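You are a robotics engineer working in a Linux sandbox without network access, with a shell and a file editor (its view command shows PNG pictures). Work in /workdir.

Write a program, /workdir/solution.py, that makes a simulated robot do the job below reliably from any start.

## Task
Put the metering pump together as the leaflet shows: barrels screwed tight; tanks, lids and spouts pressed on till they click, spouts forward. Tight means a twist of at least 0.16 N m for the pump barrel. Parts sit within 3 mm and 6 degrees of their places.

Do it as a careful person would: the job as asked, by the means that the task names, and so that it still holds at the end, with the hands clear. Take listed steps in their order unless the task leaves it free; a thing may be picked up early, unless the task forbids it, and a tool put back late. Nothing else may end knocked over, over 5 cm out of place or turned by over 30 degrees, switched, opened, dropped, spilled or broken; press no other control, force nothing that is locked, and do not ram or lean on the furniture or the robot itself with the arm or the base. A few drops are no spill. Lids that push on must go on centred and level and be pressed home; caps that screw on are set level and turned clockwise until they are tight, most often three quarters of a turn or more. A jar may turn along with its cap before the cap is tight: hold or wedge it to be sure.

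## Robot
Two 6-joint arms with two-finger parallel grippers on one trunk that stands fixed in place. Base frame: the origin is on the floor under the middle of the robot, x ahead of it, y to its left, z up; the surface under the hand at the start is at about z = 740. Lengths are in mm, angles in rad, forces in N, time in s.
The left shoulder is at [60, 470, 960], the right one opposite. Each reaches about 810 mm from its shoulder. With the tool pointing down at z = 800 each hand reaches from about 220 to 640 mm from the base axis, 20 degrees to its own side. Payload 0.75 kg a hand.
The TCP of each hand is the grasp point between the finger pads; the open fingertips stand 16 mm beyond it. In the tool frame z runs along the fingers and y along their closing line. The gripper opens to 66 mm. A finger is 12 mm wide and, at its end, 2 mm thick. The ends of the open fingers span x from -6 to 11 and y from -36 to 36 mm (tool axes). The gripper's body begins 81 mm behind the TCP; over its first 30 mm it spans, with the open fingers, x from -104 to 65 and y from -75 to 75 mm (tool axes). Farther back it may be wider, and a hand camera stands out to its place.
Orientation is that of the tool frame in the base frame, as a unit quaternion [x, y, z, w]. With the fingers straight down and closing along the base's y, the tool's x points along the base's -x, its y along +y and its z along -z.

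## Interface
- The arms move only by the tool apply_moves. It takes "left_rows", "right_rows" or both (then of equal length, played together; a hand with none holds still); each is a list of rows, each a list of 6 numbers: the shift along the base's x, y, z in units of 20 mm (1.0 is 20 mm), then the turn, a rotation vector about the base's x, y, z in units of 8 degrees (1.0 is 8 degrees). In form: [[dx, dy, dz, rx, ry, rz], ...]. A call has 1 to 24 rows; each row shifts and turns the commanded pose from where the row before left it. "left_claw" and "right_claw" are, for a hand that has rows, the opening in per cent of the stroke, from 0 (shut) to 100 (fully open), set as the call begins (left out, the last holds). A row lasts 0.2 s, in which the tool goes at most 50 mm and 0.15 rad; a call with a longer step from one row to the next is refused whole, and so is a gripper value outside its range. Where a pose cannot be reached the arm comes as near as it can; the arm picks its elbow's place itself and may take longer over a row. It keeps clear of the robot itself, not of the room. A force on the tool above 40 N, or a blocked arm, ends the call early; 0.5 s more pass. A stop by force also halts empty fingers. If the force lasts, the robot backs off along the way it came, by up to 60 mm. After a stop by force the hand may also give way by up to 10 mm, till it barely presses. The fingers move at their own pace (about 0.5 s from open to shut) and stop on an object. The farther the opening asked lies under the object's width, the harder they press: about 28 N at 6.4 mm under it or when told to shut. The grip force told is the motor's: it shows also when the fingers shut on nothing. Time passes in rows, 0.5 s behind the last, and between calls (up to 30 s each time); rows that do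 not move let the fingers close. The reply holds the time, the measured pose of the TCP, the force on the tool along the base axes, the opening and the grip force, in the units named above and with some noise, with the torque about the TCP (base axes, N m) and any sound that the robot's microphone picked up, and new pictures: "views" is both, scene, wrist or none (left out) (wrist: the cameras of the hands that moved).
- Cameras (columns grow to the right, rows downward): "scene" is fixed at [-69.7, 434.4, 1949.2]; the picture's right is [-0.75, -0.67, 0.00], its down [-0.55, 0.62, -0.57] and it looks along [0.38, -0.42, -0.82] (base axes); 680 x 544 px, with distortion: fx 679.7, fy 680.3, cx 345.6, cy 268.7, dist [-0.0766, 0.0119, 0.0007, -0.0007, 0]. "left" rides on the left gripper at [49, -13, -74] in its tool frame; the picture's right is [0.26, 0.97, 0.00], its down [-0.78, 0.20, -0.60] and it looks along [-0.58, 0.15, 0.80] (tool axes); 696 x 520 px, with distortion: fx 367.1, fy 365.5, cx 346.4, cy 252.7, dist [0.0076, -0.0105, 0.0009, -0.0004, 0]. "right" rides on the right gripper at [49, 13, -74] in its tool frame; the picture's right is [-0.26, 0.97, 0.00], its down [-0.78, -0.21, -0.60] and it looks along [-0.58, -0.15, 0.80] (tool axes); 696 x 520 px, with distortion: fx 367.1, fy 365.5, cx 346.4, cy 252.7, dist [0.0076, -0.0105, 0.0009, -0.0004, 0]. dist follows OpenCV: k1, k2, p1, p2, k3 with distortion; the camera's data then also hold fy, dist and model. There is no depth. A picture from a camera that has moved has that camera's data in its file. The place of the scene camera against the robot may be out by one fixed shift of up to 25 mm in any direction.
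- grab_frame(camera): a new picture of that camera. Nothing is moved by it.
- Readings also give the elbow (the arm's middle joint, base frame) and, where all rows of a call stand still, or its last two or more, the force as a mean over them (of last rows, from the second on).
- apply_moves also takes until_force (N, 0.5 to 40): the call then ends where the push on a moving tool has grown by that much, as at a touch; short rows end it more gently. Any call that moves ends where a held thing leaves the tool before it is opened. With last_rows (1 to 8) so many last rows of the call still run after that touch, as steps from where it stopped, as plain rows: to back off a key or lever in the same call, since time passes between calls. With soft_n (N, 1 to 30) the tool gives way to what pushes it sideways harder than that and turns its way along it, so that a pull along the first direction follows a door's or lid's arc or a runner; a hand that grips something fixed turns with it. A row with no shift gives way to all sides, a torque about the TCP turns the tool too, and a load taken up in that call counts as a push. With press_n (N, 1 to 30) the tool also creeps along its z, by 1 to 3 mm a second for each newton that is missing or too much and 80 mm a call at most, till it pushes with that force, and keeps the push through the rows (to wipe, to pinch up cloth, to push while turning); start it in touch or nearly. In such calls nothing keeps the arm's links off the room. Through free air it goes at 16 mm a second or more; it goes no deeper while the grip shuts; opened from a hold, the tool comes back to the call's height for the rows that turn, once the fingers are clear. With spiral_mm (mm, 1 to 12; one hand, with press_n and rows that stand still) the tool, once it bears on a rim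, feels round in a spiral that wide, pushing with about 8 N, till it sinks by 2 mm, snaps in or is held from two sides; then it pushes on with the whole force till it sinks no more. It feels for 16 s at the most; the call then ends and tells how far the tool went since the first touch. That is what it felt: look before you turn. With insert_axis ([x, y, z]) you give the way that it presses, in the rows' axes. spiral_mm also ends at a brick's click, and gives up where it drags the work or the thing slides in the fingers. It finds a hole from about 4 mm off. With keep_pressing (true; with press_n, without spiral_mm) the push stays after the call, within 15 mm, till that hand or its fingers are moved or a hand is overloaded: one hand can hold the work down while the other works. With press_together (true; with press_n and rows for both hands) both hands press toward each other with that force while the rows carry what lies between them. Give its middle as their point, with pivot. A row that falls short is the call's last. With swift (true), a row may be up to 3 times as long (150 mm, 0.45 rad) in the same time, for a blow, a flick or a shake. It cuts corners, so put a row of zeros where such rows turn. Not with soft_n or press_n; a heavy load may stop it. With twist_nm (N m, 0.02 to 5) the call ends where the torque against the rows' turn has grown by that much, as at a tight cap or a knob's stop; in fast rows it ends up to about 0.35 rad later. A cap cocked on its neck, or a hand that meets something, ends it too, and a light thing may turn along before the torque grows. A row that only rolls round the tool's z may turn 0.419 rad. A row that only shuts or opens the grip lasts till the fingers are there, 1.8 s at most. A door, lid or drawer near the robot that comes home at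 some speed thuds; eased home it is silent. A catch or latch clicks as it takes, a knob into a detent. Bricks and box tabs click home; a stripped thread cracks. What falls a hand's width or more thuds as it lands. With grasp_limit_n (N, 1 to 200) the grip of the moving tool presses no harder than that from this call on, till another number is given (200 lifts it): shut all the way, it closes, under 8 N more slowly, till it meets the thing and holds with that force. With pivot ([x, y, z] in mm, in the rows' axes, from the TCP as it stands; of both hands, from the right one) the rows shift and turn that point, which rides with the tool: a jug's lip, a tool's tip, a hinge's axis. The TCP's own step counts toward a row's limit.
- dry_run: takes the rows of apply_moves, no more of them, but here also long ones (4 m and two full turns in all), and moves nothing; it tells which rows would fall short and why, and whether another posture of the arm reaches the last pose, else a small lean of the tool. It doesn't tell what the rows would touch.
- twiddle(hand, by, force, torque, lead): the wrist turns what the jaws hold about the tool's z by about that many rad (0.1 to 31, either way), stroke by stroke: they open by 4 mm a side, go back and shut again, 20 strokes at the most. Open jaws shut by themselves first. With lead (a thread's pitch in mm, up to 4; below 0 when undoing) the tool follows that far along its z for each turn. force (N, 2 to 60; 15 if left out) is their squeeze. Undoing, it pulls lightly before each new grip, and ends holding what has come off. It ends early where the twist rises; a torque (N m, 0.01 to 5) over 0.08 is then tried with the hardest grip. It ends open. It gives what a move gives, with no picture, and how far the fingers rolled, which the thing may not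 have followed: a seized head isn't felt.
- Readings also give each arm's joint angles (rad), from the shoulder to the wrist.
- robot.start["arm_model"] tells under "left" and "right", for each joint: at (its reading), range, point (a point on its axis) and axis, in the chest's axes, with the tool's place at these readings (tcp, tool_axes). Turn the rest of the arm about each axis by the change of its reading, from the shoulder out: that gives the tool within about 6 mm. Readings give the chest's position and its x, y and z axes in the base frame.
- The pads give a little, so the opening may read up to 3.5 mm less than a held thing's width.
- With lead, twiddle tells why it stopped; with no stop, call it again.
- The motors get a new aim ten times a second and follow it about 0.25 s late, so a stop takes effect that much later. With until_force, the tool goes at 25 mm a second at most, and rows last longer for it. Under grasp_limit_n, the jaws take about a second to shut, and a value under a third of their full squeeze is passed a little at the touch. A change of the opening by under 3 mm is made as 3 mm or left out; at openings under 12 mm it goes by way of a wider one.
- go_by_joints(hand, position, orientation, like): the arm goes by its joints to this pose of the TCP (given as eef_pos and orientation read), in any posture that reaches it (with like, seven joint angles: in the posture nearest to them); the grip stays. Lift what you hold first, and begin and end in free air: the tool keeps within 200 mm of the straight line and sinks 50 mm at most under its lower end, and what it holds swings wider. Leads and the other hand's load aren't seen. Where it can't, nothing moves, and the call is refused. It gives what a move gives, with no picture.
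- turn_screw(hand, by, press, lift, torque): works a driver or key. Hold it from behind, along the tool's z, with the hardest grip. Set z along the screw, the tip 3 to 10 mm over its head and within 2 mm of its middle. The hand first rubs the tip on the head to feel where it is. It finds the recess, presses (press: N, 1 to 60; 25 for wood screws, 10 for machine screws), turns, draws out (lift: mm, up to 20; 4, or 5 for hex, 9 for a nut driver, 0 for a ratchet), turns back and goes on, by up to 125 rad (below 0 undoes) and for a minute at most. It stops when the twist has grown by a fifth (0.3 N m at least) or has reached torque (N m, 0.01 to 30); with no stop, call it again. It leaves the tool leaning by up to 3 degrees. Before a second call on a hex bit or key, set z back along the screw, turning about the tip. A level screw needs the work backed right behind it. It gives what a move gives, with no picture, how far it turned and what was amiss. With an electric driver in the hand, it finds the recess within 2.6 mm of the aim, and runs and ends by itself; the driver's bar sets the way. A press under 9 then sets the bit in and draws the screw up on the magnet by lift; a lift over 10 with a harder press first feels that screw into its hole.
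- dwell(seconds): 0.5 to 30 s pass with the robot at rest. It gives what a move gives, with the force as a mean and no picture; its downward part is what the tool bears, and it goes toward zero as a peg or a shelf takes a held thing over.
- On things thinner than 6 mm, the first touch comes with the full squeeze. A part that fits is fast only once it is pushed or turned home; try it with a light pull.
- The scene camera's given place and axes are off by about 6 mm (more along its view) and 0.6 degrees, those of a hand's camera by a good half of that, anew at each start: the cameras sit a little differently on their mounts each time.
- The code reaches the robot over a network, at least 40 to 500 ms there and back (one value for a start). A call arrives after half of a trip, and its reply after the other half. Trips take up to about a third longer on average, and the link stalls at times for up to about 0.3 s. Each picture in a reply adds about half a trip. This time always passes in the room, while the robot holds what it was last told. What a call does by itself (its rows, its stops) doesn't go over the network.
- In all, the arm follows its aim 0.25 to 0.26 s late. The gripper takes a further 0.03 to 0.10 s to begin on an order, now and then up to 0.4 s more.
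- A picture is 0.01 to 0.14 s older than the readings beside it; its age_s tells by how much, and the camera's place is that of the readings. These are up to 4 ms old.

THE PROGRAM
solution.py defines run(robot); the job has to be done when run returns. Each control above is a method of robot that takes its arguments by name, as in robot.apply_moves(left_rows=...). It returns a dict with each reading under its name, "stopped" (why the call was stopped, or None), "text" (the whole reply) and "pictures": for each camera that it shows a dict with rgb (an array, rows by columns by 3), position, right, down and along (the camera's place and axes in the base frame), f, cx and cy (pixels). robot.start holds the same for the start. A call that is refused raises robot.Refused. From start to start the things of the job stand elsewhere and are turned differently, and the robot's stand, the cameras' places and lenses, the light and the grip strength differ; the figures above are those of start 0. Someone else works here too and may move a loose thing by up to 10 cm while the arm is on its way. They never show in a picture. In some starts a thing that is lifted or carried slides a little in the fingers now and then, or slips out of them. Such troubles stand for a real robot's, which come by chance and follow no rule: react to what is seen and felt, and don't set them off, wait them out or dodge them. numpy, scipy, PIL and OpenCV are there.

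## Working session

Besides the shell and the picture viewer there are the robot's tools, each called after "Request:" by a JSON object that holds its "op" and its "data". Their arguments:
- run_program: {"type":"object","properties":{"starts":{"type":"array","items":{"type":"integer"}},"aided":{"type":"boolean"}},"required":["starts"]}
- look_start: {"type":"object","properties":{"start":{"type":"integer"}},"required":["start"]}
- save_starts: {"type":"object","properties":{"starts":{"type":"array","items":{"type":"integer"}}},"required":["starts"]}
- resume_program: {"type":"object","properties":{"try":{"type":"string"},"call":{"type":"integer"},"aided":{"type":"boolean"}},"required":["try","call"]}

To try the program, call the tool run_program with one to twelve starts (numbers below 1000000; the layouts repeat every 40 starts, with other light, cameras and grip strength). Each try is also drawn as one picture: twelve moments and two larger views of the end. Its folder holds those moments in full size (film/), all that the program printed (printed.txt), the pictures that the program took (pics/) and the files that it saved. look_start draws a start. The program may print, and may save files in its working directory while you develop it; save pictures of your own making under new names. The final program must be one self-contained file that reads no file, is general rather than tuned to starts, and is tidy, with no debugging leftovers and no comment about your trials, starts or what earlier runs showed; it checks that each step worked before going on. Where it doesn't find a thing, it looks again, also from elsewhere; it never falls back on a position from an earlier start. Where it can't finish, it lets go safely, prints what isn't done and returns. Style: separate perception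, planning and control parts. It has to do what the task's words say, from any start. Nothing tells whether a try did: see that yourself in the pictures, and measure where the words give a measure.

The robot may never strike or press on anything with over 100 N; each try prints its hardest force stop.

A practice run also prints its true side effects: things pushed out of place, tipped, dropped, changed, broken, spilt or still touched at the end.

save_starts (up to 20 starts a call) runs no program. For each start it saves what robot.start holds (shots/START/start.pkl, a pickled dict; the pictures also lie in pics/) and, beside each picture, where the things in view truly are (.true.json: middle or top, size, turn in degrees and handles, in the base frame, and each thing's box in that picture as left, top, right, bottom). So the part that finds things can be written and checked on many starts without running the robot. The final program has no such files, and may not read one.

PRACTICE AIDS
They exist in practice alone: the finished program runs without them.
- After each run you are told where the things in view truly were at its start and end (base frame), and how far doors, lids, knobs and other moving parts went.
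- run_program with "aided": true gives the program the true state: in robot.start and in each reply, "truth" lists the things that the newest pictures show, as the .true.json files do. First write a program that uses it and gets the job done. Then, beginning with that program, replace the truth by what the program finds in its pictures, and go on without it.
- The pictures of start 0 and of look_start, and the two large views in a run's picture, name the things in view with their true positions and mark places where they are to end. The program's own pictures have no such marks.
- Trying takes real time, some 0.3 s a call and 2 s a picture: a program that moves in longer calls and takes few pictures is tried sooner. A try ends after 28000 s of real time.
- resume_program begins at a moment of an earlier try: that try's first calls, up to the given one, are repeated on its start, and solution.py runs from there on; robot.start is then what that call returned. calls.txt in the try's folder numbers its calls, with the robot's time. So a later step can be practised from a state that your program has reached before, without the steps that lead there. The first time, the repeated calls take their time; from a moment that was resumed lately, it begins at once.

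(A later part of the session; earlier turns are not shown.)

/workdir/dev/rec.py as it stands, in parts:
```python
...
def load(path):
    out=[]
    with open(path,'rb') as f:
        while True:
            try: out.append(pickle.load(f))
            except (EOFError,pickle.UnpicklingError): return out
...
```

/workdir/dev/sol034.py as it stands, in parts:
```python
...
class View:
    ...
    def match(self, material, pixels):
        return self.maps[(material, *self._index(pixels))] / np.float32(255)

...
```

```bash
cd /workdir && cat src/g_control.py; cat src/c2_world.py
```

```text
from f2_plan import *
# =============================================================================================
# Control: moving an arm with soft joints
# =============================================================================================


class Trouble(Exception):
    """A step that did not work."""


def camera_pose(picture):
    axes = np.array([picture["right"], picture["down"], picture["along"]]).T
    return pose(picture["position"], Rotation.from_matrix(axes).as_matrix())


class Arm:
    """Sends an arm along postures. The commands lead each joint by its friction and its load."""

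    STIFFNESS = np.array([90, 300, 700, 100, 300, 50]) * 1000.0       # N mm per rad
    FRICTION = np.array([2, 7.5, 5, 2, 3, 2]) / 1000                  # rad of lag without a load
    GEAR_LOSS = np.array([0, 0.48, 0.6, 0, 0, 0])                     # more lag, as a share of the sag
    RUN_UP = np.array([4, 12, 7, 5, 5, 5]) / 1000                     # rad

    def __init__(self, robot, hand):
        self.robot, self.hand, start = robot, hand, robot.start
        self.origin = np.round(np.add(start["chest position"], start["arm_model"][hand]["point"][1]))
        self._read(start)
        mount = inverse(shifted(arm_chain(self.q)[2], self.origin)) @ camera_pose(start["pictures"][hand])
        self.lighting = Lighting()
        shift = finger_shift(View(start["pictures"][hand], mount, self.lighting), pose(), self.opening)
        self.kinematics = Kinematics(pose(self.origin), shifted(mount, -shift))
        self.heard, self.view = "", None
        self.pops, self.failed = [], []     # tool poses at which a catch was heard to let go, and a step went wrong
        outward = rot_z(math.copysign(0.3, self.origin[1]))
        self.parked = arm_joints(pose(outward @ [330, 0, 130], outward @ DOWN))
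        self._let_be()

    @property
    def tool(self):
        return self.kinematics.tool(self.q)

    def _read(self, reply):
        """Takes in the readings; the pose reading adds a digit to the joint readings."""
        self.reply, hand = reply, self.hand
        coarse = np.array(reply[f"{hand}_joint angles"])[[0, 1, 3, 4, 5, 6]] * JOINT_SIGNS[hand]
        attitude = Rotation.from_quat(reply[f"{hand}_orientation"]).as_matrix()
        read = pose(reply[f"{hand}_eef_pos"] - self.origin, attitude)
        weight, slopes = spread(0.06, 0.04), jacobian(coarse)
        self.q = coarse + np.linalg.solve(slopes.T @ weight @ slopes + np.eye(6) / 0.0005 ** 2,
                                          slopes.T @ weight @ difference(read, arm_chain(coarse)[2]))
        self.opening, self.squeeze = reply[f"{hand}_gripper_width"], reply[f"{hand}_finger_force"]
        self.force = np.array(reply.get(f"{hand}_mean force", reply[f"{hand}_wrist_force"]))
        self.torque = np.array(reply[f"{hand}_wrist_torque"])

    def _let_be(self):
        """The robot's command now is the one that holds the arm where it stands."""
        self.wanted, self.way = self.q, np.zeros(6)
        self.aim = self._aim_at(self.q, 0 * Z)

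    def _aim_at(self, q, push):
        sag = weight_torques(q) / self.STIFFNESS
        load = jacobian(q)[:3].T @ (self.kinematics.shoulder[:3, :3].T @ push) / self.STIFFNESS
        return arm_chain(q - sag + load + self.way * (self.FRICTION + self.GEAR_LOSS * np.abs(sag)))[2]

    def _rows_to(self, aim):
        step = difference(aim, self.aim)
        count = int(max(np.linalg.norm(step[:3]) / 48, np.linalg.norm(step[3:]) / 0.145)) + 1
        self.aim = aim
        return [(np.r_[step[:3] / 20, np.degrees(step[3:]) / 8] / count).tolist()] * count

    def _send(self, rows, **options):
        while rows:
            cut = len(rows) if len(rows) <= 24 else min(24, len(rows) - 4)
            batch, rows = rows[:cut], rows[cut:]
            extras = {key: value for key, value in options.items() if key != "views" or not rows}
            try:
                self._read(self.robot.apply_moves(**{f"{self.hand}_rows": batch}, **extras))
            except self.robot.Refused as refusal:
                self._let_be()
                raise Trouble(f"a move was refused ({refusal})") from None
            self.heard += (sound := str(self.reply.get("heard") or ""))
            self.pops += [self.tool] * ("pop" in sound)
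            shortfalls = re.findall(r"short by ([\d.]+) mm and ([\d.]+) rad", self.reply["text"])
            if self.reply["stopped"] or any(float(mm) > 8 or float(rad) > 0.1 for mm, rad in shortfalls):
                self._let_be()
                raise Trouble(f"the {self.hand} arm was stopped ({self.reply['stopped'] or 'out of reach'})")

    def follow(self, path, push=0 * Z, touching=False, rest=1, **options):
        """Goes through the postures. Unless the hand touches something, its lag is learnt at the end."""
        rows, reached = [], self.wanted if touching else self.q
        for k, q in enumerate(path):
            back = ((q - reached) * self.way <= 0) & (np.abs(q - reached) > 1e-3)
            self.way = np.where(back, np.sign(q - reached), self.way)
            if k == 0 and back[1:3].any():
                rows += self._rows_to(self._aim_at(reached, push))
            rows += self._rows_to(self._aim_at(q, push))
            reached = np.where((q - reached) * self.way > 0, q, reached)
        self.wanted = path[-1]
        self._send(rows + [[0.0] * 6] * rest, **options)
        if not touching:
            lag = difference(self._aim_at(self.q, push), self.aim)
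            self.aim = displaced(self.aim, lag * [1, 1, 1, 0.6, 0.6, 0.6])

    def press(self, tool, push, **options):
        """Holds a tool pose against something, with a force."""
        self.wanted = self.kinematics.solve(tool)
        self._send(self._rows_to(self._aim_at(self.wanted, push)) + [[0.0] * 6] * 2, **options)

    def glide(self, tool, step=8.0, **options):
        """Goes straight to a tool pose."""
        start = self.kinematics.tool(self.wanted) if options.get("touching") else self.tool
        path = line(self.kinematics, start, tool, step)
        if path is None:
            raise Trouble(f"a place is out of the {self.hand} arm's reach")
        self.follow(path, **options)

    def advance(self, shift, **options):
        """Shifts the wanted pose on, whatever the hand may touch."""
        self.glide(shifted(self.kinematics.tool(self.wanted), shift), touching=True, rest=0, **options)

    def settle(self, tool, point, tolerance):
        """Comes down to a tool pose again and again, until a point (in tool axes) is over its place.

        Each joint makes a short run-up, so that its friction acts the same way every time and further on.
        """
        self.way = np.where(self.kinematics.solve(shifted(tool, -3 * Z)) > self.kinematics.solve(tool), 1, -1)
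        offset, run_up = 0 * Z, self.way * self.RUN_UP
        for gain in (0.9, 0.7, 0.6, 0.5, 0.4, 0.4, 0.4, 0.4):
            wanted = self.kinematics.solve(shifted(tool, offset))
            if not in_range(wanted, 0):
                break
            self.wanted, self.way = wanted, -self.way
            rows = self._rows_to(self._aim_at(wanted - run_up, 0 * Z)) + [[0.0] * 6]
            self.way = -self.way
            for share in (1, 0.6, 0.3, 0):
                rows += self._rows_to(self._aim_at(wanted - share * run_up, 0 * Z))
            self._send(rows)
            miss = move(self.tool, point) - move(tool, point)
            trace('    settle', miss, np.degrees(difference(self.tool, tool)[3:])) #dev
            if np.linalg.norm(miss * [1, 1, 0.2]) < tolerance:
                break
            offset = offset - gain * np.clip(miss, -4, 4)
        self.wanted, self.aim = self.q, self._aim_at(self.q, 0 * Z)

    def set_opening(self, opening):
        """Opens the fingers that far, or shuts them on something, and waits till they have done so."""
        for _ in range(3):
            before = self.opening
            self._send([[0.0] * 6] * 2, **{f"{self.hand}_claw": min(100.0, 100 * opening / FULL_OPENING)})
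            if abs(self.opening - opening) < 2 or (self.squeeze > 15 and abs(self.opening - before) < 0.5):
                break

    def look(self):
        """A view from the hand's camera, with the arm at rest."""
        self._send([[0.0] * 6], views="wrist")
        self.view = View(self.reply["pictures"][self.hand], self.kinematics.camera(self.q), self.lighting)
        self.view.hide_fingers(self.tool, self.opening)
        return self.view
from c_vision import *
# =============================================================================================
# What is known of the table
# =============================================================================================


@dataclass(eq=False)
class Part:
    kind: Kind
    pose: np.ndarray = None     # None while it is in a hand or has not been found
    side: int = None            # where on the pump it has been mounted: 1 left, -1 right, 0 middle
    last: np.ndarray = None     # where it was when it went missing

    @property
    def body(self):
        return self.kind.shape, self.pose

    @property
    def centre(self):
        return move(self.pose, self.kind.shape.centre)

    @property
    def mounted(self):
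        return self.side is not None

    @property
    def found_again(self):
        """Whether it went missing and then turned up in the same place."""
        return self.last is not None and np.linalg.norm(self.centre - self.last) < 6

    def lose(self):
        self.last, self.pose, self.side = self.centre, None, None


class World:
    """Poses are in the frame that the pump base had when it was first seen."""

    def __init__(self):
        self.base, self.base_astray = pose(), False
        self.leaflet = (LEAFLET_ROOM, pose([205, 0, TABLE_TOP], rot_y(LEAFLET_LEAN)))
        self.parts = [Part(kind) for step in LEAFLET_STEPS for kind in step]
        self.holders = []       # the rack and the pegs

    def bodies(self, *without):
        placed = [part.body for part in self.parts + self.holders if part.pose is not None and part not in without]
        return [(BASE, self.base), (BOARD, pose()), (TABLE, pose()), self.leaflet] + placed

    def move_base(self, T):
        for part in self.parts:
            if part.mounted:
                part.pose = T @ inverse(self.base) @ part.pose
        self.base = T

    def loosen(self, point):
        """A catch has let go near a point, so the spouts there have to be put on anew."""
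        for part in self.parts:
            if part.kind is SPOUT and part.mounted and np.linalg.norm(part.centre - point) < 110:
                part.side = None

    def loose_parts(self, near=0 * Z, within=np.inf):
        return [part for part in self.parts if part.pose is not None and not part.mounted
                and np.linalg.norm(part.centre - near) < within]

    def supports(self, kind, side):
        """The mounted parts that a part goes on; none for one that goes on the base."""
        below = {"lid": "tank", "piston": "barrel", "yoke": "piston"}.get(kind.family)
        return [part for part in self.parts if part.mounted and part.kind.family == below and side in (0, part.side)]

    def seat(self, kind, side):
        """The pose in which a part is home."""
        supports = self.supports(kind, side)
        if not supports:
            socket = {"barrel": BOSS, "spout": NIPPLE}.get(kind.family, SPIGOT)
            return self.base @ pose([*socket * [1, side], kind.seat])
        mouths = [move(part.pose, Z * (kind.seat + kind.entry)) for part in supports]
        across = (mouths[0] - mouths[1]) * supports[0].side if len(mouths) > 1 else self.base[:3, 1]
        return pose(np.mean(mouths, 0) - Z * kind.entry, rot_z(math.atan2(-across[0], across[1])))

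    def in_thread(self, kind, T):
        """Whether a part in a pose is a barrel that its thread may hold."""
        if kind.family != "barrel":
            return False
        away = (T - self.seat(kind, SIDES[kind.colour]))[:3, 3]
        return math.hypot(*away[:2]) < 3 and away[2] < kind.catch + 1.5 and tilt_of(T) < 0.15

    def open_steps(self):
        """The parts that are still missing on the pump, step by step of the leaflet, as (kind, side)."""
        done = [(part.kind, part.side) for part in self.parts]
        steps = [[task for task in zip(step, (1, -1) if len(step) > 1 else (0,)) if task not in done]
                 for step in LEAFLET_STEPS]
        return [step for step in steps if step]
```

```bash
cd /workdir && grep -E "TRUTH.*resin tank \[5[0-4], -?4[3-7], [0-9]+\] foot 3[1-3]" runs/0[1-3]*/log.txt | cut -c1-200; f=$(grep -l -E "TRUTH.*resin tank \[5[0-4], -?4[3-7], [0-9]+\] foot 31" runs/0[23]*/log.txt | tail -1); grep -B22 -A8 -E "TRUTH.*resin tank \[5[0-4], -?4[3-7], [0-9]+\] foot 31" $f | cut -c1-170 | head -60
```

```text
runs/033_start113/log.txt:[571]       TRUTH resin tank [52, 45, 79] foot 31.0 tilt 0 yaw -70
[549]    held 0.62 123 [ 0.09  0.03 -0.07  0.01 -0.04 -0.  ] | moved 0.63 125 [ 0.11  0.03 -0.08  0.01 -0.05 -0.  ]
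[549]    base 0.91 105 [-0.54  0.28  0.01 -0.01 -0.01  0.01]
[550]     settle [-1.71 -1.56 -1.07] [0.07 0.19 0.01]
[551]     settle [2.13 1.13 0.99] [-0.02  0.24  0.21]
[552]     settle [-0.65  1.34 -2.09] [0.19 0.57 0.21]
[553]     settle [ 2.55 -0.33  2.57] [-0.22 -0.    0.12]
[554]     settle [ 0.59 -1.38 -1.32] [-0.25  0.19  0.12]
[555]     settle [0.36 0.13 0.86] [-0.02  0.23  0.07]
[557]     settle [-0.68 -0.36 -0.14] [-0.08 -0.04 -0.07]
[558]     settle [ 0.87  2.56 -2.19] [-0.03  0.12  0.17]
[559]     settle [-1.16 -0.32 -2.91] [0.11 0.31 0.14]
[560]     settle [ 1.51 -2.57  1.37] [-0.16 -0.07  0.06]
[561]     settle [-0.65  2.32 -1.12] [ 0.03  0.01 -0.01]
[562]     settle [-0.03  1.68 -0.15] [-0.   -0.03 -0.02]
[563]     settle [ 0.7   1.74 -1.23] [-0.02  0.05 -0.01]
[564]     settle [-1.    0.33  0.17] [0.07 0.25 0.16]
[565]     lower 11.4 [-0.64  0.09 13.26] [-0.3  2.7  3.4] 
[566]     lower 9.4 [-0.32  0.15 11.56] [-0.7  1.   3.5] 
[567]     lower 7.4 [ 0.08 -0.16  8.68] [-1.8  2.5  3.6] 
[568]     lower 5.4 [ 0.06 -0.56  6.49] [ 4.3 -2.8  5.8] 
[569]     lower 3.4 [ 0.34 -0.8   6.39] [-1.4  2.   5.8] 
[570]     lower 1.4 [ 0.61 -1.08  6.31] [-0.6  2.3  6.5] 
[571]       TRUTH resin tank [52, 45, 79] foot 31.0 tilt 0 yaw -70
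[571]    held 0.31 57 [-0.91  0.71 -2.4   0.58  0.96  0.01] | moved 0.66 118 [-0.57  0.57 -5.35  0.44  0.33  0.  ]
[573]       TRUTH resin tank [55, 42, 100] foot 53.0 tilt 0 yaw -71
[573]    held 0.25 50 [-0.01  0.7   1.49  0.57  0.03  0.  ] | moved 0.62 113 [-0.75  0.83 -5.33  0.67  0.52 -0.08]
[573]    base 0.88 104 [ 0.01  0.25  0.07  0.01 -0.02 -0.03]
[573]    missed [ 2.86 -3.28 22.9 ]
[576]     settle [ 1.16 -0.49 -0.14] [-0.18  0.11  0.32]
[577]     settle [ 1.68  2.53 -1.94] [ 0.03 -0.01  0.03]
[578]     settle [-2.78  1.24 -1.81] [0.02 0.3  0.22]
```

```bash
cd /workdir && cat > dev/t_tank.py <<'E'
import sys,glob,re,pickle; sys.path.insert(0,'/workdir/dev')
from rec import *
for d in sorted(sum((glob.glob('/workdir/runs/'+a+'*') for a in sys.argv[1:]),[])):
    try: B=np.array(pickle.load(open(d+'/B.pkl','rb'))); C=load(d+'/calls.pkl')
    except Exception: continue
    ev=[]; last={}
    for n,(name,kw,r) in enumerate(C):
        if r.get('heard'): ev.append(f"{n}:{r['heard']}")
        if r.get('pictures'):
            for t in r.get('truth') or []:
                c=np.array(t['centre'])-B
                if t['name'] in('resin tank','hardener tank','tank lid') and abs(c[0]-52)<6 and abs(abs(c[1])-45)<6 and 'foot_top_z' in t:
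                    key=t['name'][0]+('L' if c[1]>0 else 'R'); val=(t['centre'][2],*t['foot_top_z'])
                    if last.get(key)!=val and (val[0]<831 or 860<val[0]<881): ev.append(f"{n}:{key}{val[0]:.0f}/{val[1]:.0f}/{val[2]:.0f}")
                    last[key]=val
    print(d.split('/')[-1],B[:2],' '.join(ev)[:420],flush=True)
E
timeout 550 python dev/t_tank.py 033 030; ls -d runs/*start{8,9,48,49}
```

```text
030_start41 [ 435. -100.] 114:thud 515:rL870/822/918 544:snap 552:rL828/780/875 568:hR874/826/921 592:snap 600:hR828/780/875 636:snap 644:tL878/868/887 676:snap 682:tR878/868/887 810:thud 832:thud 965:snap 1295:snap
030_start42 [435.  50.] 461:hR871/823/919 482:snap 490:hR828/780/875 504:rL872/824/920 528:snap 537:rL828/780/875 589:snap 596:tR878/868/887 608:thud 649:snap 657:tL878/868/887 669:thud 742:thud
030_start43 [485.  50.] 484:thud
030_start44 [435. 100.] 113:thud 717:thud 817:hR870/823/918 839:snap 847:hR828/780/875 862:rL870/822/918 884:snap 893:rL828/780/875 921:snap 928:tR878/868/887 952:snap 961:tL878/868/887 975:thud 1160:snap
030_start47 [485.   0.] 599:hR868/820/915 637:snap 645:hR828/780/875 657:thud 687:rL871/823/919 831:rL869/820/919 836:rL867/819/915 931:snap 939:rL828/780/875 969:snap 976:tR878/868/887 1007:snap 1015:tL878/868/887 1238:snap
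030_start48 [585. -50.] 114:thud 711:rL869/821/917 738:snap 746:rL828/780/875 766:hR871/823/919 788:snap 796:hR828/780/875 827:snap 835:tL878/868/887 849:thud 894:snap 900:tR878/868/887 1073:snap 1099:thud 1276:snap
030_start49 [535. -50.] 120:thud 580:rL871/824/919 606:snap 614:rL828/780/875 629:hR871/824/919 652:snap 659:hR828/780/875 689:snap 697:tL878/868/887 729:snap 735:tR878/868/887 906:snap 989:snap
030_start55 [435. -50.] 456:rL868/820/915 481:snap 489:rL828/780/875 509:hR870/822/918 531:snap 538:hR828/780/875 568:snap 576:tL878/868/887 602:snap 608:tR878/868/887
033_start110 [485.  50.] 499:hR870/822/917 527:snap 535:hR828/780/875 550:rL869/821/917 574:snap 582:rL828/780/875 616:snap 623:tR878/868/887 655:snap 663:tL878/868/887 864:snap 943:snap
033_start111 [485.  50.] 553:hR872/824/920 574:snap 582:hR828/780/875 596:rL871/823/918 616:snap 624:rL828/780/875 649:snap 656:tR878/868/887 687:snap 695:tL878/868/887 916:snap 963:snap
033_start112 [435. 100.] 542:hR870/822/918 561:snap 569:hR828/780/875 583:rL869/821/917 600:snap 608:rL828/780/875 642:snap 649:tR878/868/887 674:snap 682:tL878/868/887 844:snap 962:snap
033_start113 [485.   0.] 549:rL869/821/917 571:rL829/781/876 589:rL873/823/924 594:rL866/818/913 620:snap 628:rL828/780/875 644:hR871/823/918 663:snap 670:hR828/780/875 702:snap 710:tL878/868/887 740:snap 747:tR878/868/887 975:snap 1052:snap
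033_start114 [435. -50.] 456:rL872/824/920 480:snap 488:rL828/780/875 504:hR870/822/917 524:snap 531:hR828/780/875 562:snap 570:tL878/868/887 596:snap 602:tR878/868/887 796:snap 852:snap
033_start115 [435. 100.] 497:hR869/821/917 537:hR869/821/917 544:hR865/817/913 561:snap 569:hR828/780/875 585:rL871/823/919 608:snap 615:rL828/780/875 649:snap 656:tR878/868/887 685:snap 694:tL878/868/887 859:snap 902:snap
033_start116 [485. -50.] 544:rL868/821/916 564:snap 572:rL828/780/875 592:hR870/822/917 614:snap 621:hR828/780/875 648:snap 657:tL878/868/887 693:snap 699:tR878/868/887 870:snap 941:snap
033_start117 [435. 100.] 432:hR871/824/919 456:snap 462:hR828/780/875 477:rL873/825/921 502:snap 511:rL828/780/875 544:snap 551:tR878/868/887 582:snap 589:tL878/868/887 781:snap 850:snap
033_start118 [ 435. -100.] 583:rL867/819/915 607:snap 615:rL828/780/875 631:hR872/825/920 655:snap 662:hR828/780/875 693:snap 701:tL878/868/887 731:snap 737:tR878/868/887 943:snap 1022:snap
033_start119 [ 435. -100.] 483:rL869/822/917 505:snap 510:rL828/780/875 527:hR871/824/919 550:snap 558:hR828/780/875 581:snap 590:tL878/868/887 617:snap 623:tR878/868/887 849:snap 876:pop 902:snap 982:snap
033_start120 [ 435. -100.] 474:rL870/822/918 492:snap 497:rL828/780/875 512:hR870/823/918 533:snap 541:hR828/780/875 570:snap 578:tL878/868/887 603:snap 609:tR878/868/887 801:snap 872:snap
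033_start121 [ 435. -100.] 284:thud 664:rL871/823/918 690:snap 698:rL828/780/875 714:hR870/822/918 734:snap 742:hR828/780/875 785:pop 787:snap 789:snap 795:tL878/868/887 826:snap 832:tR878/868/887 1030:snap 1098:snap
runs/010_start8
runs/023_start9
runs/027_start8
runs/030_start48
runs/030_start49
runs/032_start48
runs/032_start49
```

```bash
cd /workdir; ls runs/034_start128/pics | wc -l; ls runs/034_start128/pics | tail -5; cat runs/034_start128/pics/$(ls runs/034_start128/pics | grep json | tail -1) | head -c 600; echo; grep -c pop runs/*/log.txt | grep -v ":0"; awk -F'[][]' '$2>=765 && $2<=796' runs/033_start121/log.txt | cut -c1-170
```

```text
382
989_left.png
992_left.json
992_left.png
995_left.json
995_left.png
{"position": [566.4, 56.4, 915.7], "right": [0.5639, 0.7916, -0.2355], "down": [0.2077, 0.1401, 0.9681], "along": [0.7994, -0.5947, -0.0854], "f": 367.1, "cx": 346.4, "cy": 252.7, "fy": 365.5, "dist": [0.0076, -0.0105, 0.0009, -0.0004, 0], "model": "radial", "age_s": 0.028}
runs/027_start10/log.txt:3
runs/027_start20/log.txt:3
runs/028_start2/log.txt:7
runs/033_start121/log.txt:3
[765]     settle [ 0.19 -0.29 -0.4 ] [ 0.13 -0.1   0.1 ]
[766]     lower 6.1 [-0.42 -0.42  6.27] [-1.9  3.2  2.3] 
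[767]     lower 4.1 [-0.16 -1.38  5.67] [ 3.4 -3.1  3.1] 
[768]     lower 2.1 [ 0.28 -1.71  4.9 ] [ 4.3 -4.5  8.2] 
[769]       TRUTH tank lid [52, 44, 133] foot 123.0 tilt 1 yaw -97
[769]    held 0.86 63 [-0.02  0.04 -0.07  0.08  0.11  0.  ] | moved 0.91 65 [-0.12  0.14  0.    0.19  0.2  -0.  ]
[769]    base 1.0 15 [-0.11  0.25 -0.11  0.01  0.   -0.  ]
[769]    refit resin tank 0.42 0.55 59 True [-0.02 -0.11  0.01  0.07  0.01  0.  ]
[769]    standing 0.58 50 [-2.17  0.75  1.44  0.07  1.89  0.  ]
[769]    missed [-0.75 -0.55  5.44]
[772]     settle [ 1.11 -1.15  2.4 ] [-0.19 -0.27  0.1 ]
[773]     settle [ 0.66  0.27 -1.06] [-0.14 -0.36 -0.05]
[774]     settle [-1.1  -0.75  0.32] [-0.25 -0.28  0.17]
[775]     settle [-1.02  1.58 -1.49] [-0.07  0.    0.18]
[776]     settle [ 0.01  1.31 -2.48] [ 0.18 -0.08  0.22]
[777]     settle [ 0.52 -0.86  0.61] [-0.07 -0.31  0.11]
[778]     settle [-0.26 -0.63  0.77] [-0.25 -0.06  0.03]
[779]     settle [-0.73 -0.23 -0.38] [-0.16 -0.02 -0.02]
[780]     lower 6.1 [-0.95  0.03  6.17] [-3.9  5.6  2.2] 
[781]     lower 4.1 [-1.01  0.04  3.99] [-1.6  2.5  3. ] 
[782]     lower 2.1 [-0.41 -0.21  3.49] [2.2 0.  3.2] 
[783]     lower 0.1 [-0.3  -0.46  2.39] [ 1.1 -2.4  4.7] 
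[784]     lower -1.9 [-0.12 -0.65  2.18] [-0.7  2.   6.8] 
[785]     press 4 [ 0.4  -1.23  1.5 ] [ 3.99 -4.42 10.61] pop
[786]     press 8 [ 0.55 -1.43  1.19] [ 0.06 -0.02 12.12] pop
[787]     press 12 [-0.05 -1.76  0.5 ] [ 1.99 -2.36 13.55] popsnap
[790] ===== red lid -1 0.3 [('right', 0, 45.6, [93, -274, 0]), ('right', 0, 45.6, [52, -43, 118])]
[795]       TRUTH tank lid [53, 45, 128] foot 118.0 tilt 0 yaw -97
[795]    refit red lid 0.89 0.9 61 True [-0.5  -0.36  0.12  0.07 -0.14  0.  ]
[795]    refit blue piston 0.0 0.0 0 False [0. 0. 0. 0. 0. 0.]
[795]    refit red piston 0.0 0.0 0 False [0. 0. 0. 0. 0. 0.]
```

```bash
cd /workdir && cat src/i_lookout.py; cat src/e_kinematics.py | sed -n 55,102p
```

```text
from h_hands import *
# =============================================================================================
# Control: looking around
# =============================================================================================

TABLE_HEIGHT = 740.0
BASE_VIEWS = ((360, 0, 15), (300, -75, 10), (300, 75, 10), (270, 0, 40), (300, 35, -15), (230, -35, 25),
              (330, 45, 30), (330, -45, 30), (260, 0, 10))      # distance, turn, pitch
SEARCH_ORDER = ("tank", "lid", "barrel", "rack", "piston", "yoke", "spout", "strainer", "peg")
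CLEARLY = 0.55      # merit of a find that needs no nearer look


class Lookout:
    """Takes the cameras where they have to be to find the base and the parts."""

    def __init__(self, robot, hands, world):
        self.robot, self.hands, self.world = robot, hands, world
        self.searches = 0

    def survey(self):
        """Finds the base, calibrates both arms on it, and finds the leaflet and the parts."""
        world, views = self.world, []
        self._anchor_world()
        for arm in self.hands.arms:
            views += self._calibrate(arm) + self._scan(arm, 0)
        leaflet = search_leaflet(views)
        trace('  leaflet', round(leaflet.share, 2), leaflet.pose[:3, 3]) #dev
        if leaflet.share > 0.3:
            world.leaflet = LEAFLET, leaflet.pose
        holders = [Part(RACK), Part(PEG), Part(PEG)]
        for part in sorted(world.parts + holders, key=lambda part: SEARCH_ORDER.index(part.kind.family)):
            if self._find(part, views) and part in holders:
                world.holders.append(part)
        self.find_missing(world.parts)

    def _find(self, part, views):
        """Looks for a part in some views. Where it is not made out well, nearer views are added to them."""
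        places = []
        while True:
            find = find_thing(views, part.kind, self.world.bodies(part), part.last is not None)
            part.pose = find.pose
            if part.pose is None:
                return False
            if find.merit > CLEARLY or part.kind.colour == WOOD or len(places) > 2 \
                    or any(np.linalg.norm(part.centre - place) < 25 for place in places):
                return True
            places.append(part.centre)
            views += self._around(part.centre, 0, 240)

    def _overviews(self):
        """Views in the robot's frame that may show the base."""
        pictures, arms = self.robot.start["pictures"], self.hands.arms
        for arm in arms:
            arm.follow(sweep(arm.q, arm.parked))
        for picture in (self.robot.grab_frame(camera="scene")["pictures"]["scene"], *pictures.values()):
            yield View(picture, camera_pose(picture), Lighting())
        for arm, y in itertools.product(arms, (150, 0)):
            arm.follow(sweep(arm.q, arm.kinematics.solve(pose([330, math.copysign(y, arm.origin[1]), 1020], DOWN))))
            view = arm.look()
            arm.follow(sweep(arm.q, arm.parked))
            yield view

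    def _anchor_world(self):
        for view in self._overviews():
            score, base = search_base(view, TABLE_HEIGHT - TABLE_TOP + PLATE_TOP, np.array([480, 0]), 330,
                                      np.radians(np.arange(-180, 180, 6)))
            trace('  overview', round(score, 2), base[:3, 3], yaw_of(base)) #dev
            if score > 0.55:
                for arm in self.hands.arms:
                    arm.kinematics = Kinematics(inverse(base) @ arm.kinematics.shoulder, arm.kinematics.mount)
                return
        raise Trouble("the pump base was not found")

    def _calibrate(self, arm):
        """Shows the base to an arm's camera from several sides; gives the views."""
        kinematics, shots = arm.kinematics, []
        for distance, turn, pitch in BASE_VIEWS:
            view = len(kinematics.sightings) < 6 and self.hands.look_at(arm, PLATE_TOP * Z, distance, turn, pitch)
            if not view:
                continue
            shots.append((view, arm.q))
            guess = pose()
            if len(kinematics.sightings) < 4:
                guess = search_base(view, PLATE_TOP, np.zeros(2), 90, np.radians(np.arange(-12, 13, 3)))[1]
            fit = fit_pose([view], BASE, guess, spread(30, 8), [(BOARD, guess)], (25, 16, 10, 6, 4, 3, 3))
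            trace('  sighting', arm.hand, round(fit.share, 2), difference(fit.pose, pose()) * [1, 1, 1, 57, 57, 57]) #dev
            if fit.share > 0.6:
                kinematics.learn(arm.q, inverse(view.camera) @ fit.pose, fit.information)
        if len(kinematics.sightings) < 3:
            raise Trouble(f"the {arm.hand} camera did not make out the pump base")
        for view, q in shots:
            view.camera = kinematics.camera(q)
        return [view for view, _ in shots]

    def _scan(self, arm, turn):
        """Views of an arm's half of the board."""
        side = math.copysign(1, arm.origin[1])
        targets = ((-60, 180), (-60, 360), (40, 360), (40, 180), (170, 180), (170, 360))
        return [view for x, y in targets
                if (view := self.hands.look_at(arm, np.array([x, side * y, 20]), 340, turn, 5))]

    def _nearer_arm(self, point):
        return min(self.hands.arms, key=lambda arm: np.linalg.norm(arm.kinematics.shoulder[:3, 3] - point))

    def _around(self, point, turn, distance=320):
        """Views of one place from several sides."""
        arm = self._nearer_arm(point)
        return [view for more, pitch in ((-55, 15), (0, 30), (0, -5), (55, 15))
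                if (view := self.hands.look_at(arm, point * [1, 1, 0] + 20 * Z, distance, turn + more, pitch))]

    def find_missing(self, parts):
        """Looks for each of some parts whose place is not known: where it was, then all over the board."""
        for part in parts:
            if part.pose is not None:
                continue
            self.searches += 1
            turn = 20 * (self.searches % 3 - 1)
            if part.last is not None and self._find(part, self._around(part.last, turn)):
                continue
            for more in (40, -40):
                views = [view for arm in self.hands.arms for view in self._scan(arm, turn + more)]
                if self._find(part, views + self._around(0 * Z, turn + more)):
                    break

    def find_base_again(self):
        """For a base that has been moved."""
        for view in self._around(self.world.base[:3, 3], 0):
            score, guess = search_base(view, PLATE_TOP, self.world.base[:2, 3], 130, np.radians(np.arange(-45, 46, 3)))
            fit = fit_pose([view], BASE, guess, spread([8, 8, 1], [0.2, 0.2, 4]), [(BOARD, pose())], (16, 10, 6, 4, 3))
            if fit.share > 0.5:
                self.world.move_base(fit.pose)
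                self.world.base_astray = False
                return

    def inspect(self, part, visit):
        """Makes sure, from above, that a part and its neighbours are still in their places."""
        arm, R = visit.arm, visit.tool[:3, :3]
        out = part.centre - arm.kinematics.shoulder[:3, 3]
        turn = wrap(math.atan2(-R[1, 0], -R[0, 0]) - math.atan2(out[1], out[0]))
        view = self.hands.look_at(arm, part.centre, 250, math.degrees(turn), 10)
        for other in self.world.loose_parts(part.centre, 200) if view else []:
            if not other.found_again and self._astray(view, other, [4, 4, 1], 7):
                other.lose()
                raise Trouble(f"the {other.kind.name} is no longer where it was")

    def check_pump(self):
        """Makes sure that the outer parts are still on; one that does not show there is looked for on the board."""
        hands, world = self.hands, self.world
        views = [view for arm in hands.arms if (view := hands.look_at(arm, move(world.base, [-10, 0, 90]), 260, 0, 25))]
        for part in world.parts:
            if part.kind.family in ("lid", "yoke", "spout") and all(self._astray(view, part, 2, 5) for view in views):
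                around = [view for arm in hands.arms for view in self._scan(arm, 0)] + self._around(0 * Z, 0)
                if (fallen := find_thing(around, part.kind, world.bodies(), True).pose) is not None:
                    part.pose, part.side = fallen, None
                    raise Trouble(f"the {part.kind.name} has come off")

    def _astray(self, view, part, doubt, limit):
        """Whether a view shows that a part has left its place."""
        fit, merit = refit(view, part, self.world.bodies(part), doubt, [1, 1, 3])
        away = np.linalg.norm((fit.pose - part.pose)[:3, 3])
        return merit is not None and (merit < 0.14 or away > limit and merit > 0.4)


def in_range(q, reserve=RESERVE):
    return ((q > LOWEST + reserve) & (q < HIGHEST - reserve)).all(-1)


class Kinematics:
    """Where an arm's tool and camera truly are for its joint readings, learnt from views of the base.

    The world is the pump base's frame, with its origin on the board under the base's middle.
    """

    DOUBT = np.r_[0.01, 0.01, 0.01, 0.05, 0.05, 0.05,      # joint offsets
                  40, 40, 10, 0.01, 0.01, 0.1,             # the shoulder's pose
                  0.7, 0.4, 0.7, 0.006, 0.006, 0.004]      # the camera's mount

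    def __init__(self, shoulder, mount):
        self.given, self.errors, self.sightings = (shoulder, mount), np.zeros(18), []
        self.offsets, self.shoulder, self.mount = self._model(self.errors)

    def _model(self, errors):
        return errors[:6], displaced(self.given[0], errors[6:12]), displaced(pose(), errors[12:]) @ self.given[1]

    def tool(self, q):
        return self.shoulder @ arm_chain(q + self.offsets)[2]

    def camera(self, q):
        return self.tool(q) @ self.mount

    def links(self, q):
        """The places of the shoulder, the elbow and the wrist."""
        return move(self.shoulder, arm_chain(q + self.offsets)[0][1:4])

    def solve(self, tools):
        return arm_joints(inverse(self.shoulder) @ tools) - self.offsets

    def learn(self, q, base_from_camera, information):
        noise = 4 * np.linalg.inv(information) + np.linalg.inv(spread(0.2, 0.05))
        self.sightings.append((q, base_from_camera, np.linalg.cholesky(np.linalg.inv(noise)).T))
        self.errors = self.DOUBT * least_squares(self._misfit, self.errors / self.DOUBT, loss="soft_l1",
                                                 f_scale=2.5, max_nfev=8).x
        self.offsets, self.shoulder, self.mount = self._model(self.errors)

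    def _misfit(self, scaled):
        offsets, shoulder, mount = self._model(scaled * self.DOUBT)
        return np.concatenate([scaled] + [
            weight @ difference(shoulder @ arm_chain(q + offsets)[2] @ mount @ base, pose())
            for q, base, weight in self.sightings])
```

```bash
cd /workdir && for r in 027_start10 027_start20 028_start2; do echo "=== $r"; n=$(grep -n pop runs/$r/log.txt | head -1 | cut -d: -f1); head -$n runs/$r/log.txt | grep "=====" | tail -1 | cut -c1-150; sed -n "$((n-4)),$((n+8))p" runs/$r/log.txt | cut -c1-140; done; python - <<'E'
import sys,glob; sys.path.insert(0,'/workdir/dev')
from rec import *
C=load('/workdir/runs/033_start121/calls.pkl')
for n in (785,787,789): print(n,C[n][0],{k:(v if 'rows' not in k else len(v)) for k,v in C[n][1].items()},C[n][2].get('heard'),[l for l in C[n][2]['text'].split('\n') if 'heard' in l or 'sound' in l])
E
```

```text
=== 027_start10
[602] ===== blue lid 1 1.9 [('left', 30, 57.6, [155, 340, 0]), ('left', 30, 57.6, [52, 45, 118])]
[632]     lower 3.1 [0.13 0.19 5.47] [ 5.7 -5.1  4.9] 
[633]     lower 1.1 [ 0.24 -0.06  5.25] [ 4.8 -2.9  3.8] 
[634]     lower -0.9 [ 0.48 -0.59  4.35] [ 3.2 -4.2  5.6] 
[635]     lower -2.9 [ 0.6  -0.63  4.05] [-1.6  4.1  4.4] 
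[636]     press 4 [ 0.52  0.08 -0.08] [-5.67  8.12  4.54] pop
[637]     press 8 [ 0.74 -0.18 -0.35] [-1.7   3.26  8.47] pop
[638]     press 12 [ 0.75 -0.24 -1.1 ] [ 3.04 -2.08 11.87] popsnap
[642]       TRUTH tank lid [51, 45, 128] foot 118.0 tilt 0 yaw 22
[642]    refit blue lid 0.97 0.99 88 True [ 1.14 -0.14 -0.82  0.29  0.83 -0.  ]
[642] ===== red lid -1 0.4 [('right', 0, 45.6, [54, -163, 0]), ('right', 0, 45.6, [51, -45, 119])]
      t=1203 real=1569 cpu=93
[647]    refit red lid 0.88 0.89 62 True [ 0.16 -0.15  0.67  0.11 -0.25 -0.01]
[647]    refit blue piston 0.0 0.0 0 False [0. 0. 0. 0. 0. 0.]
=== 027_start20
[458] ===== blue lid 1 1.7 [('left', 35, 57.6, [185, 321, 0]), ('left', 35, 57.6, [51, 44, 119])]
[484]     lower 3.5 [0.28 0.36 4.98] [ 3.9 -3.3  3. ] 
[485]     lower 1.5 [0.6  0.09 4.57] [ 3.1 -2.2  3.5] 
[486]     lower -0.5 [ 0.91 -0.41  3.93] [ 0.6 -2.   5. ] 
[487]     lower -2.5 [ 1.22 -0.72  3.14] [ 4.  -4.9  8. ] 
[488]     press 4 [ 0.9  -0.51 -0.24] [-3.23  2.33  5.58] pop
[489]     press 8 [ 0.96 -0.68 -0.47] [-1.52  0.87  9.5 ] pop
[490]     press 12 [ 0.45 -0.35 -1.56] [-2.72  0.87 13.14] popsnap, snap
[494]       TRUTH tank lid [52, 45, 128] foot 118.0 tilt 0 yaw -67
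[494]    refit blue lid 0.95 0.96 90 True [-0.3  -0.06 -1.17  0.38  0.88  0.  ]
[494] ===== red lid -1 0.9 [('right', 20, 45.6, [54, -208, 0]), ('right', 20, 45.6, [52, -45, 118])]
      t=964 real=1278 cpu=71
[499]    refit red lid 0.9 0.9 62 True [-0.62 -0.25  0.73  0.1  -0.33 -0.01]
[499]    refit blue piston 0.0 0.0 0 False [0. 0. 0. 0. 0. 0.]
=== 028_start2
[746] ===== spout -1 1.9 [('right', 35, 20, [-67, -20, 29]), ('right', 35, 20, [-67, -20, 29])]
[763] pull 1 -0.1 [ -0.9  -0.2 -10.8]  19.1
[764] pull 2 0.0 [ -0.8   0.4 -10.7]  19.1
[765] pull 3 0.0 [  0.2   0.8 -12.2]  19.1
[766] pull 4 0.0 [  4.3  13.7 -14.2]  19.1
[767] pull 5 5.9 [-0.8  1.8 -6. ] pop 19.1
[768] pull 6 8.0 [ 0.4  3.5 -6.1] pop 19.1
[769] pull 7 9.2 [ 2.1  1.4 -5.8] pop 19.1
[770] pull 8 13.7 [ 0.   0.8 -5.8] pop 19.1
[771] pull 9 16.0 [ 0.7 -0.2 -5.5] pop 19.1
[772] pull 10 17.5 [-0.5 -0.9 -6.2] pop 19.1
[773] pull 11 21.4 [ 1.8  6.2 -6.1] pop 19.1
[774]       TRUTH spout [-85, -17, 87] foot 52.0 tilt 1 yaw -98
[774]    held 0.51 62 [-0.04  0.12  0.02  0.4  -0.44 -0.16] | moved 0.52 66 [-0.52  0.23  0.44  0.12 -0.76  2.75]
785 apply_moves {'left_rows': 3} pop ['heard: pop']
787 apply_moves {'left_rows': 3} snap ['heard: snap']
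789 apply_moves {'left_rows': 2, 'left_claw': 100.0} snap ['heard: snap']
```

```bash
cd /workdir && cat > dev/t_pops.py <<'E'
import sys,glob,re,pickle; sys.path.insert(0,'/workdir/dev')
from rec import *
for d in sorted(sum((glob.glob('/workdir/runs/'+a+'*') for a in sys.argv[1:]),[])):
    try: B=np.array(pickle.load(open(d+'/B.pkl','rb'))); C=load(d+'/calls.pkl'); L=open(d+'/log.txt').read().split('\n')
    except Exception: continue
    legs=[(int(m[1]),m[2]) for l in L if (m:=re.match(r'\[(\d+)\] ===== (.*?) \[',l))]
    ev=[]; fin={}
    for n,(name,kw,r) in enumerate(C):
        h=str(r.get('heard') or '')
        if 'pop' in h or ev and n-ev[-1][0]<12 and 'snap' in h: ev.append((n,h,[x for k,x in legs if k<n][-1:] ,'claw' if any('claw' in k for k in kw) else ''))
        if r.get('pictures'):
            for t in r.get('truth') or []:
                if t['name'] in('resin tank','hardener tank'): fin[t['name'][0]]=t['centre'][2]
    if ev or 829 in fin.values(): print(d.split('/')[-1],B[:2],ev,fin,flush=True)
E
timeout 560 python dev/t_pops.py 024 025 026 027 028 029 030 033
```

```text
024_start15 [435. -50.] [(7, 'pop', [], 'claw')] {'r': 828.0, 'h': 828.0}
025_start15 [435. -50.] [(12, 'pop', [], '')] {'r': 828.0, 'h': 828.0}
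027_start10 [ 435. -100.] [(636, 'pop', ['blue lid 1 1.9'], ''), (638, 'snap', ['blue lid 1 1.9'], ''), (640, 'snap', ['blue lid 1 1.9'], 'claw')] {'r': 827.0, 'h': 828.0}
027_start20 [485. -50.] [(488, 'pop', ['blue lid 1 1.7'], ''), (490, 'snap, snap', ['blue lid 1 1.7'], '')] {'r': 828.0, 'h': 828.0}
028_start2 [435.  50.] [(28, 'pop', [], '')] {'r': 828.0, 'h': 828.0}
029_start18 [ 435. -100.] [(1222, 'pop', ['spout -1 3.4'], ''), (1426, 'pop', ['spout 1 2.5'], '')] {'r': 828.0, 'h': 828.0}
033_start119 [ 435. -100.] [(876, 'pop', ['spout -1 2.6'], '')] {'r': 828.0, 'h': 828.0}
033_start121 [ 435. -100.] [(785, 'pop', ['blue lid 1 1.9'], ''), (787, 'snap', ['blue lid 1 1.9'], ''), (789, 'snap', ['blue lid 1 1.9'], 'claw')] {'r': 828.0, 'h': 828.0}
```

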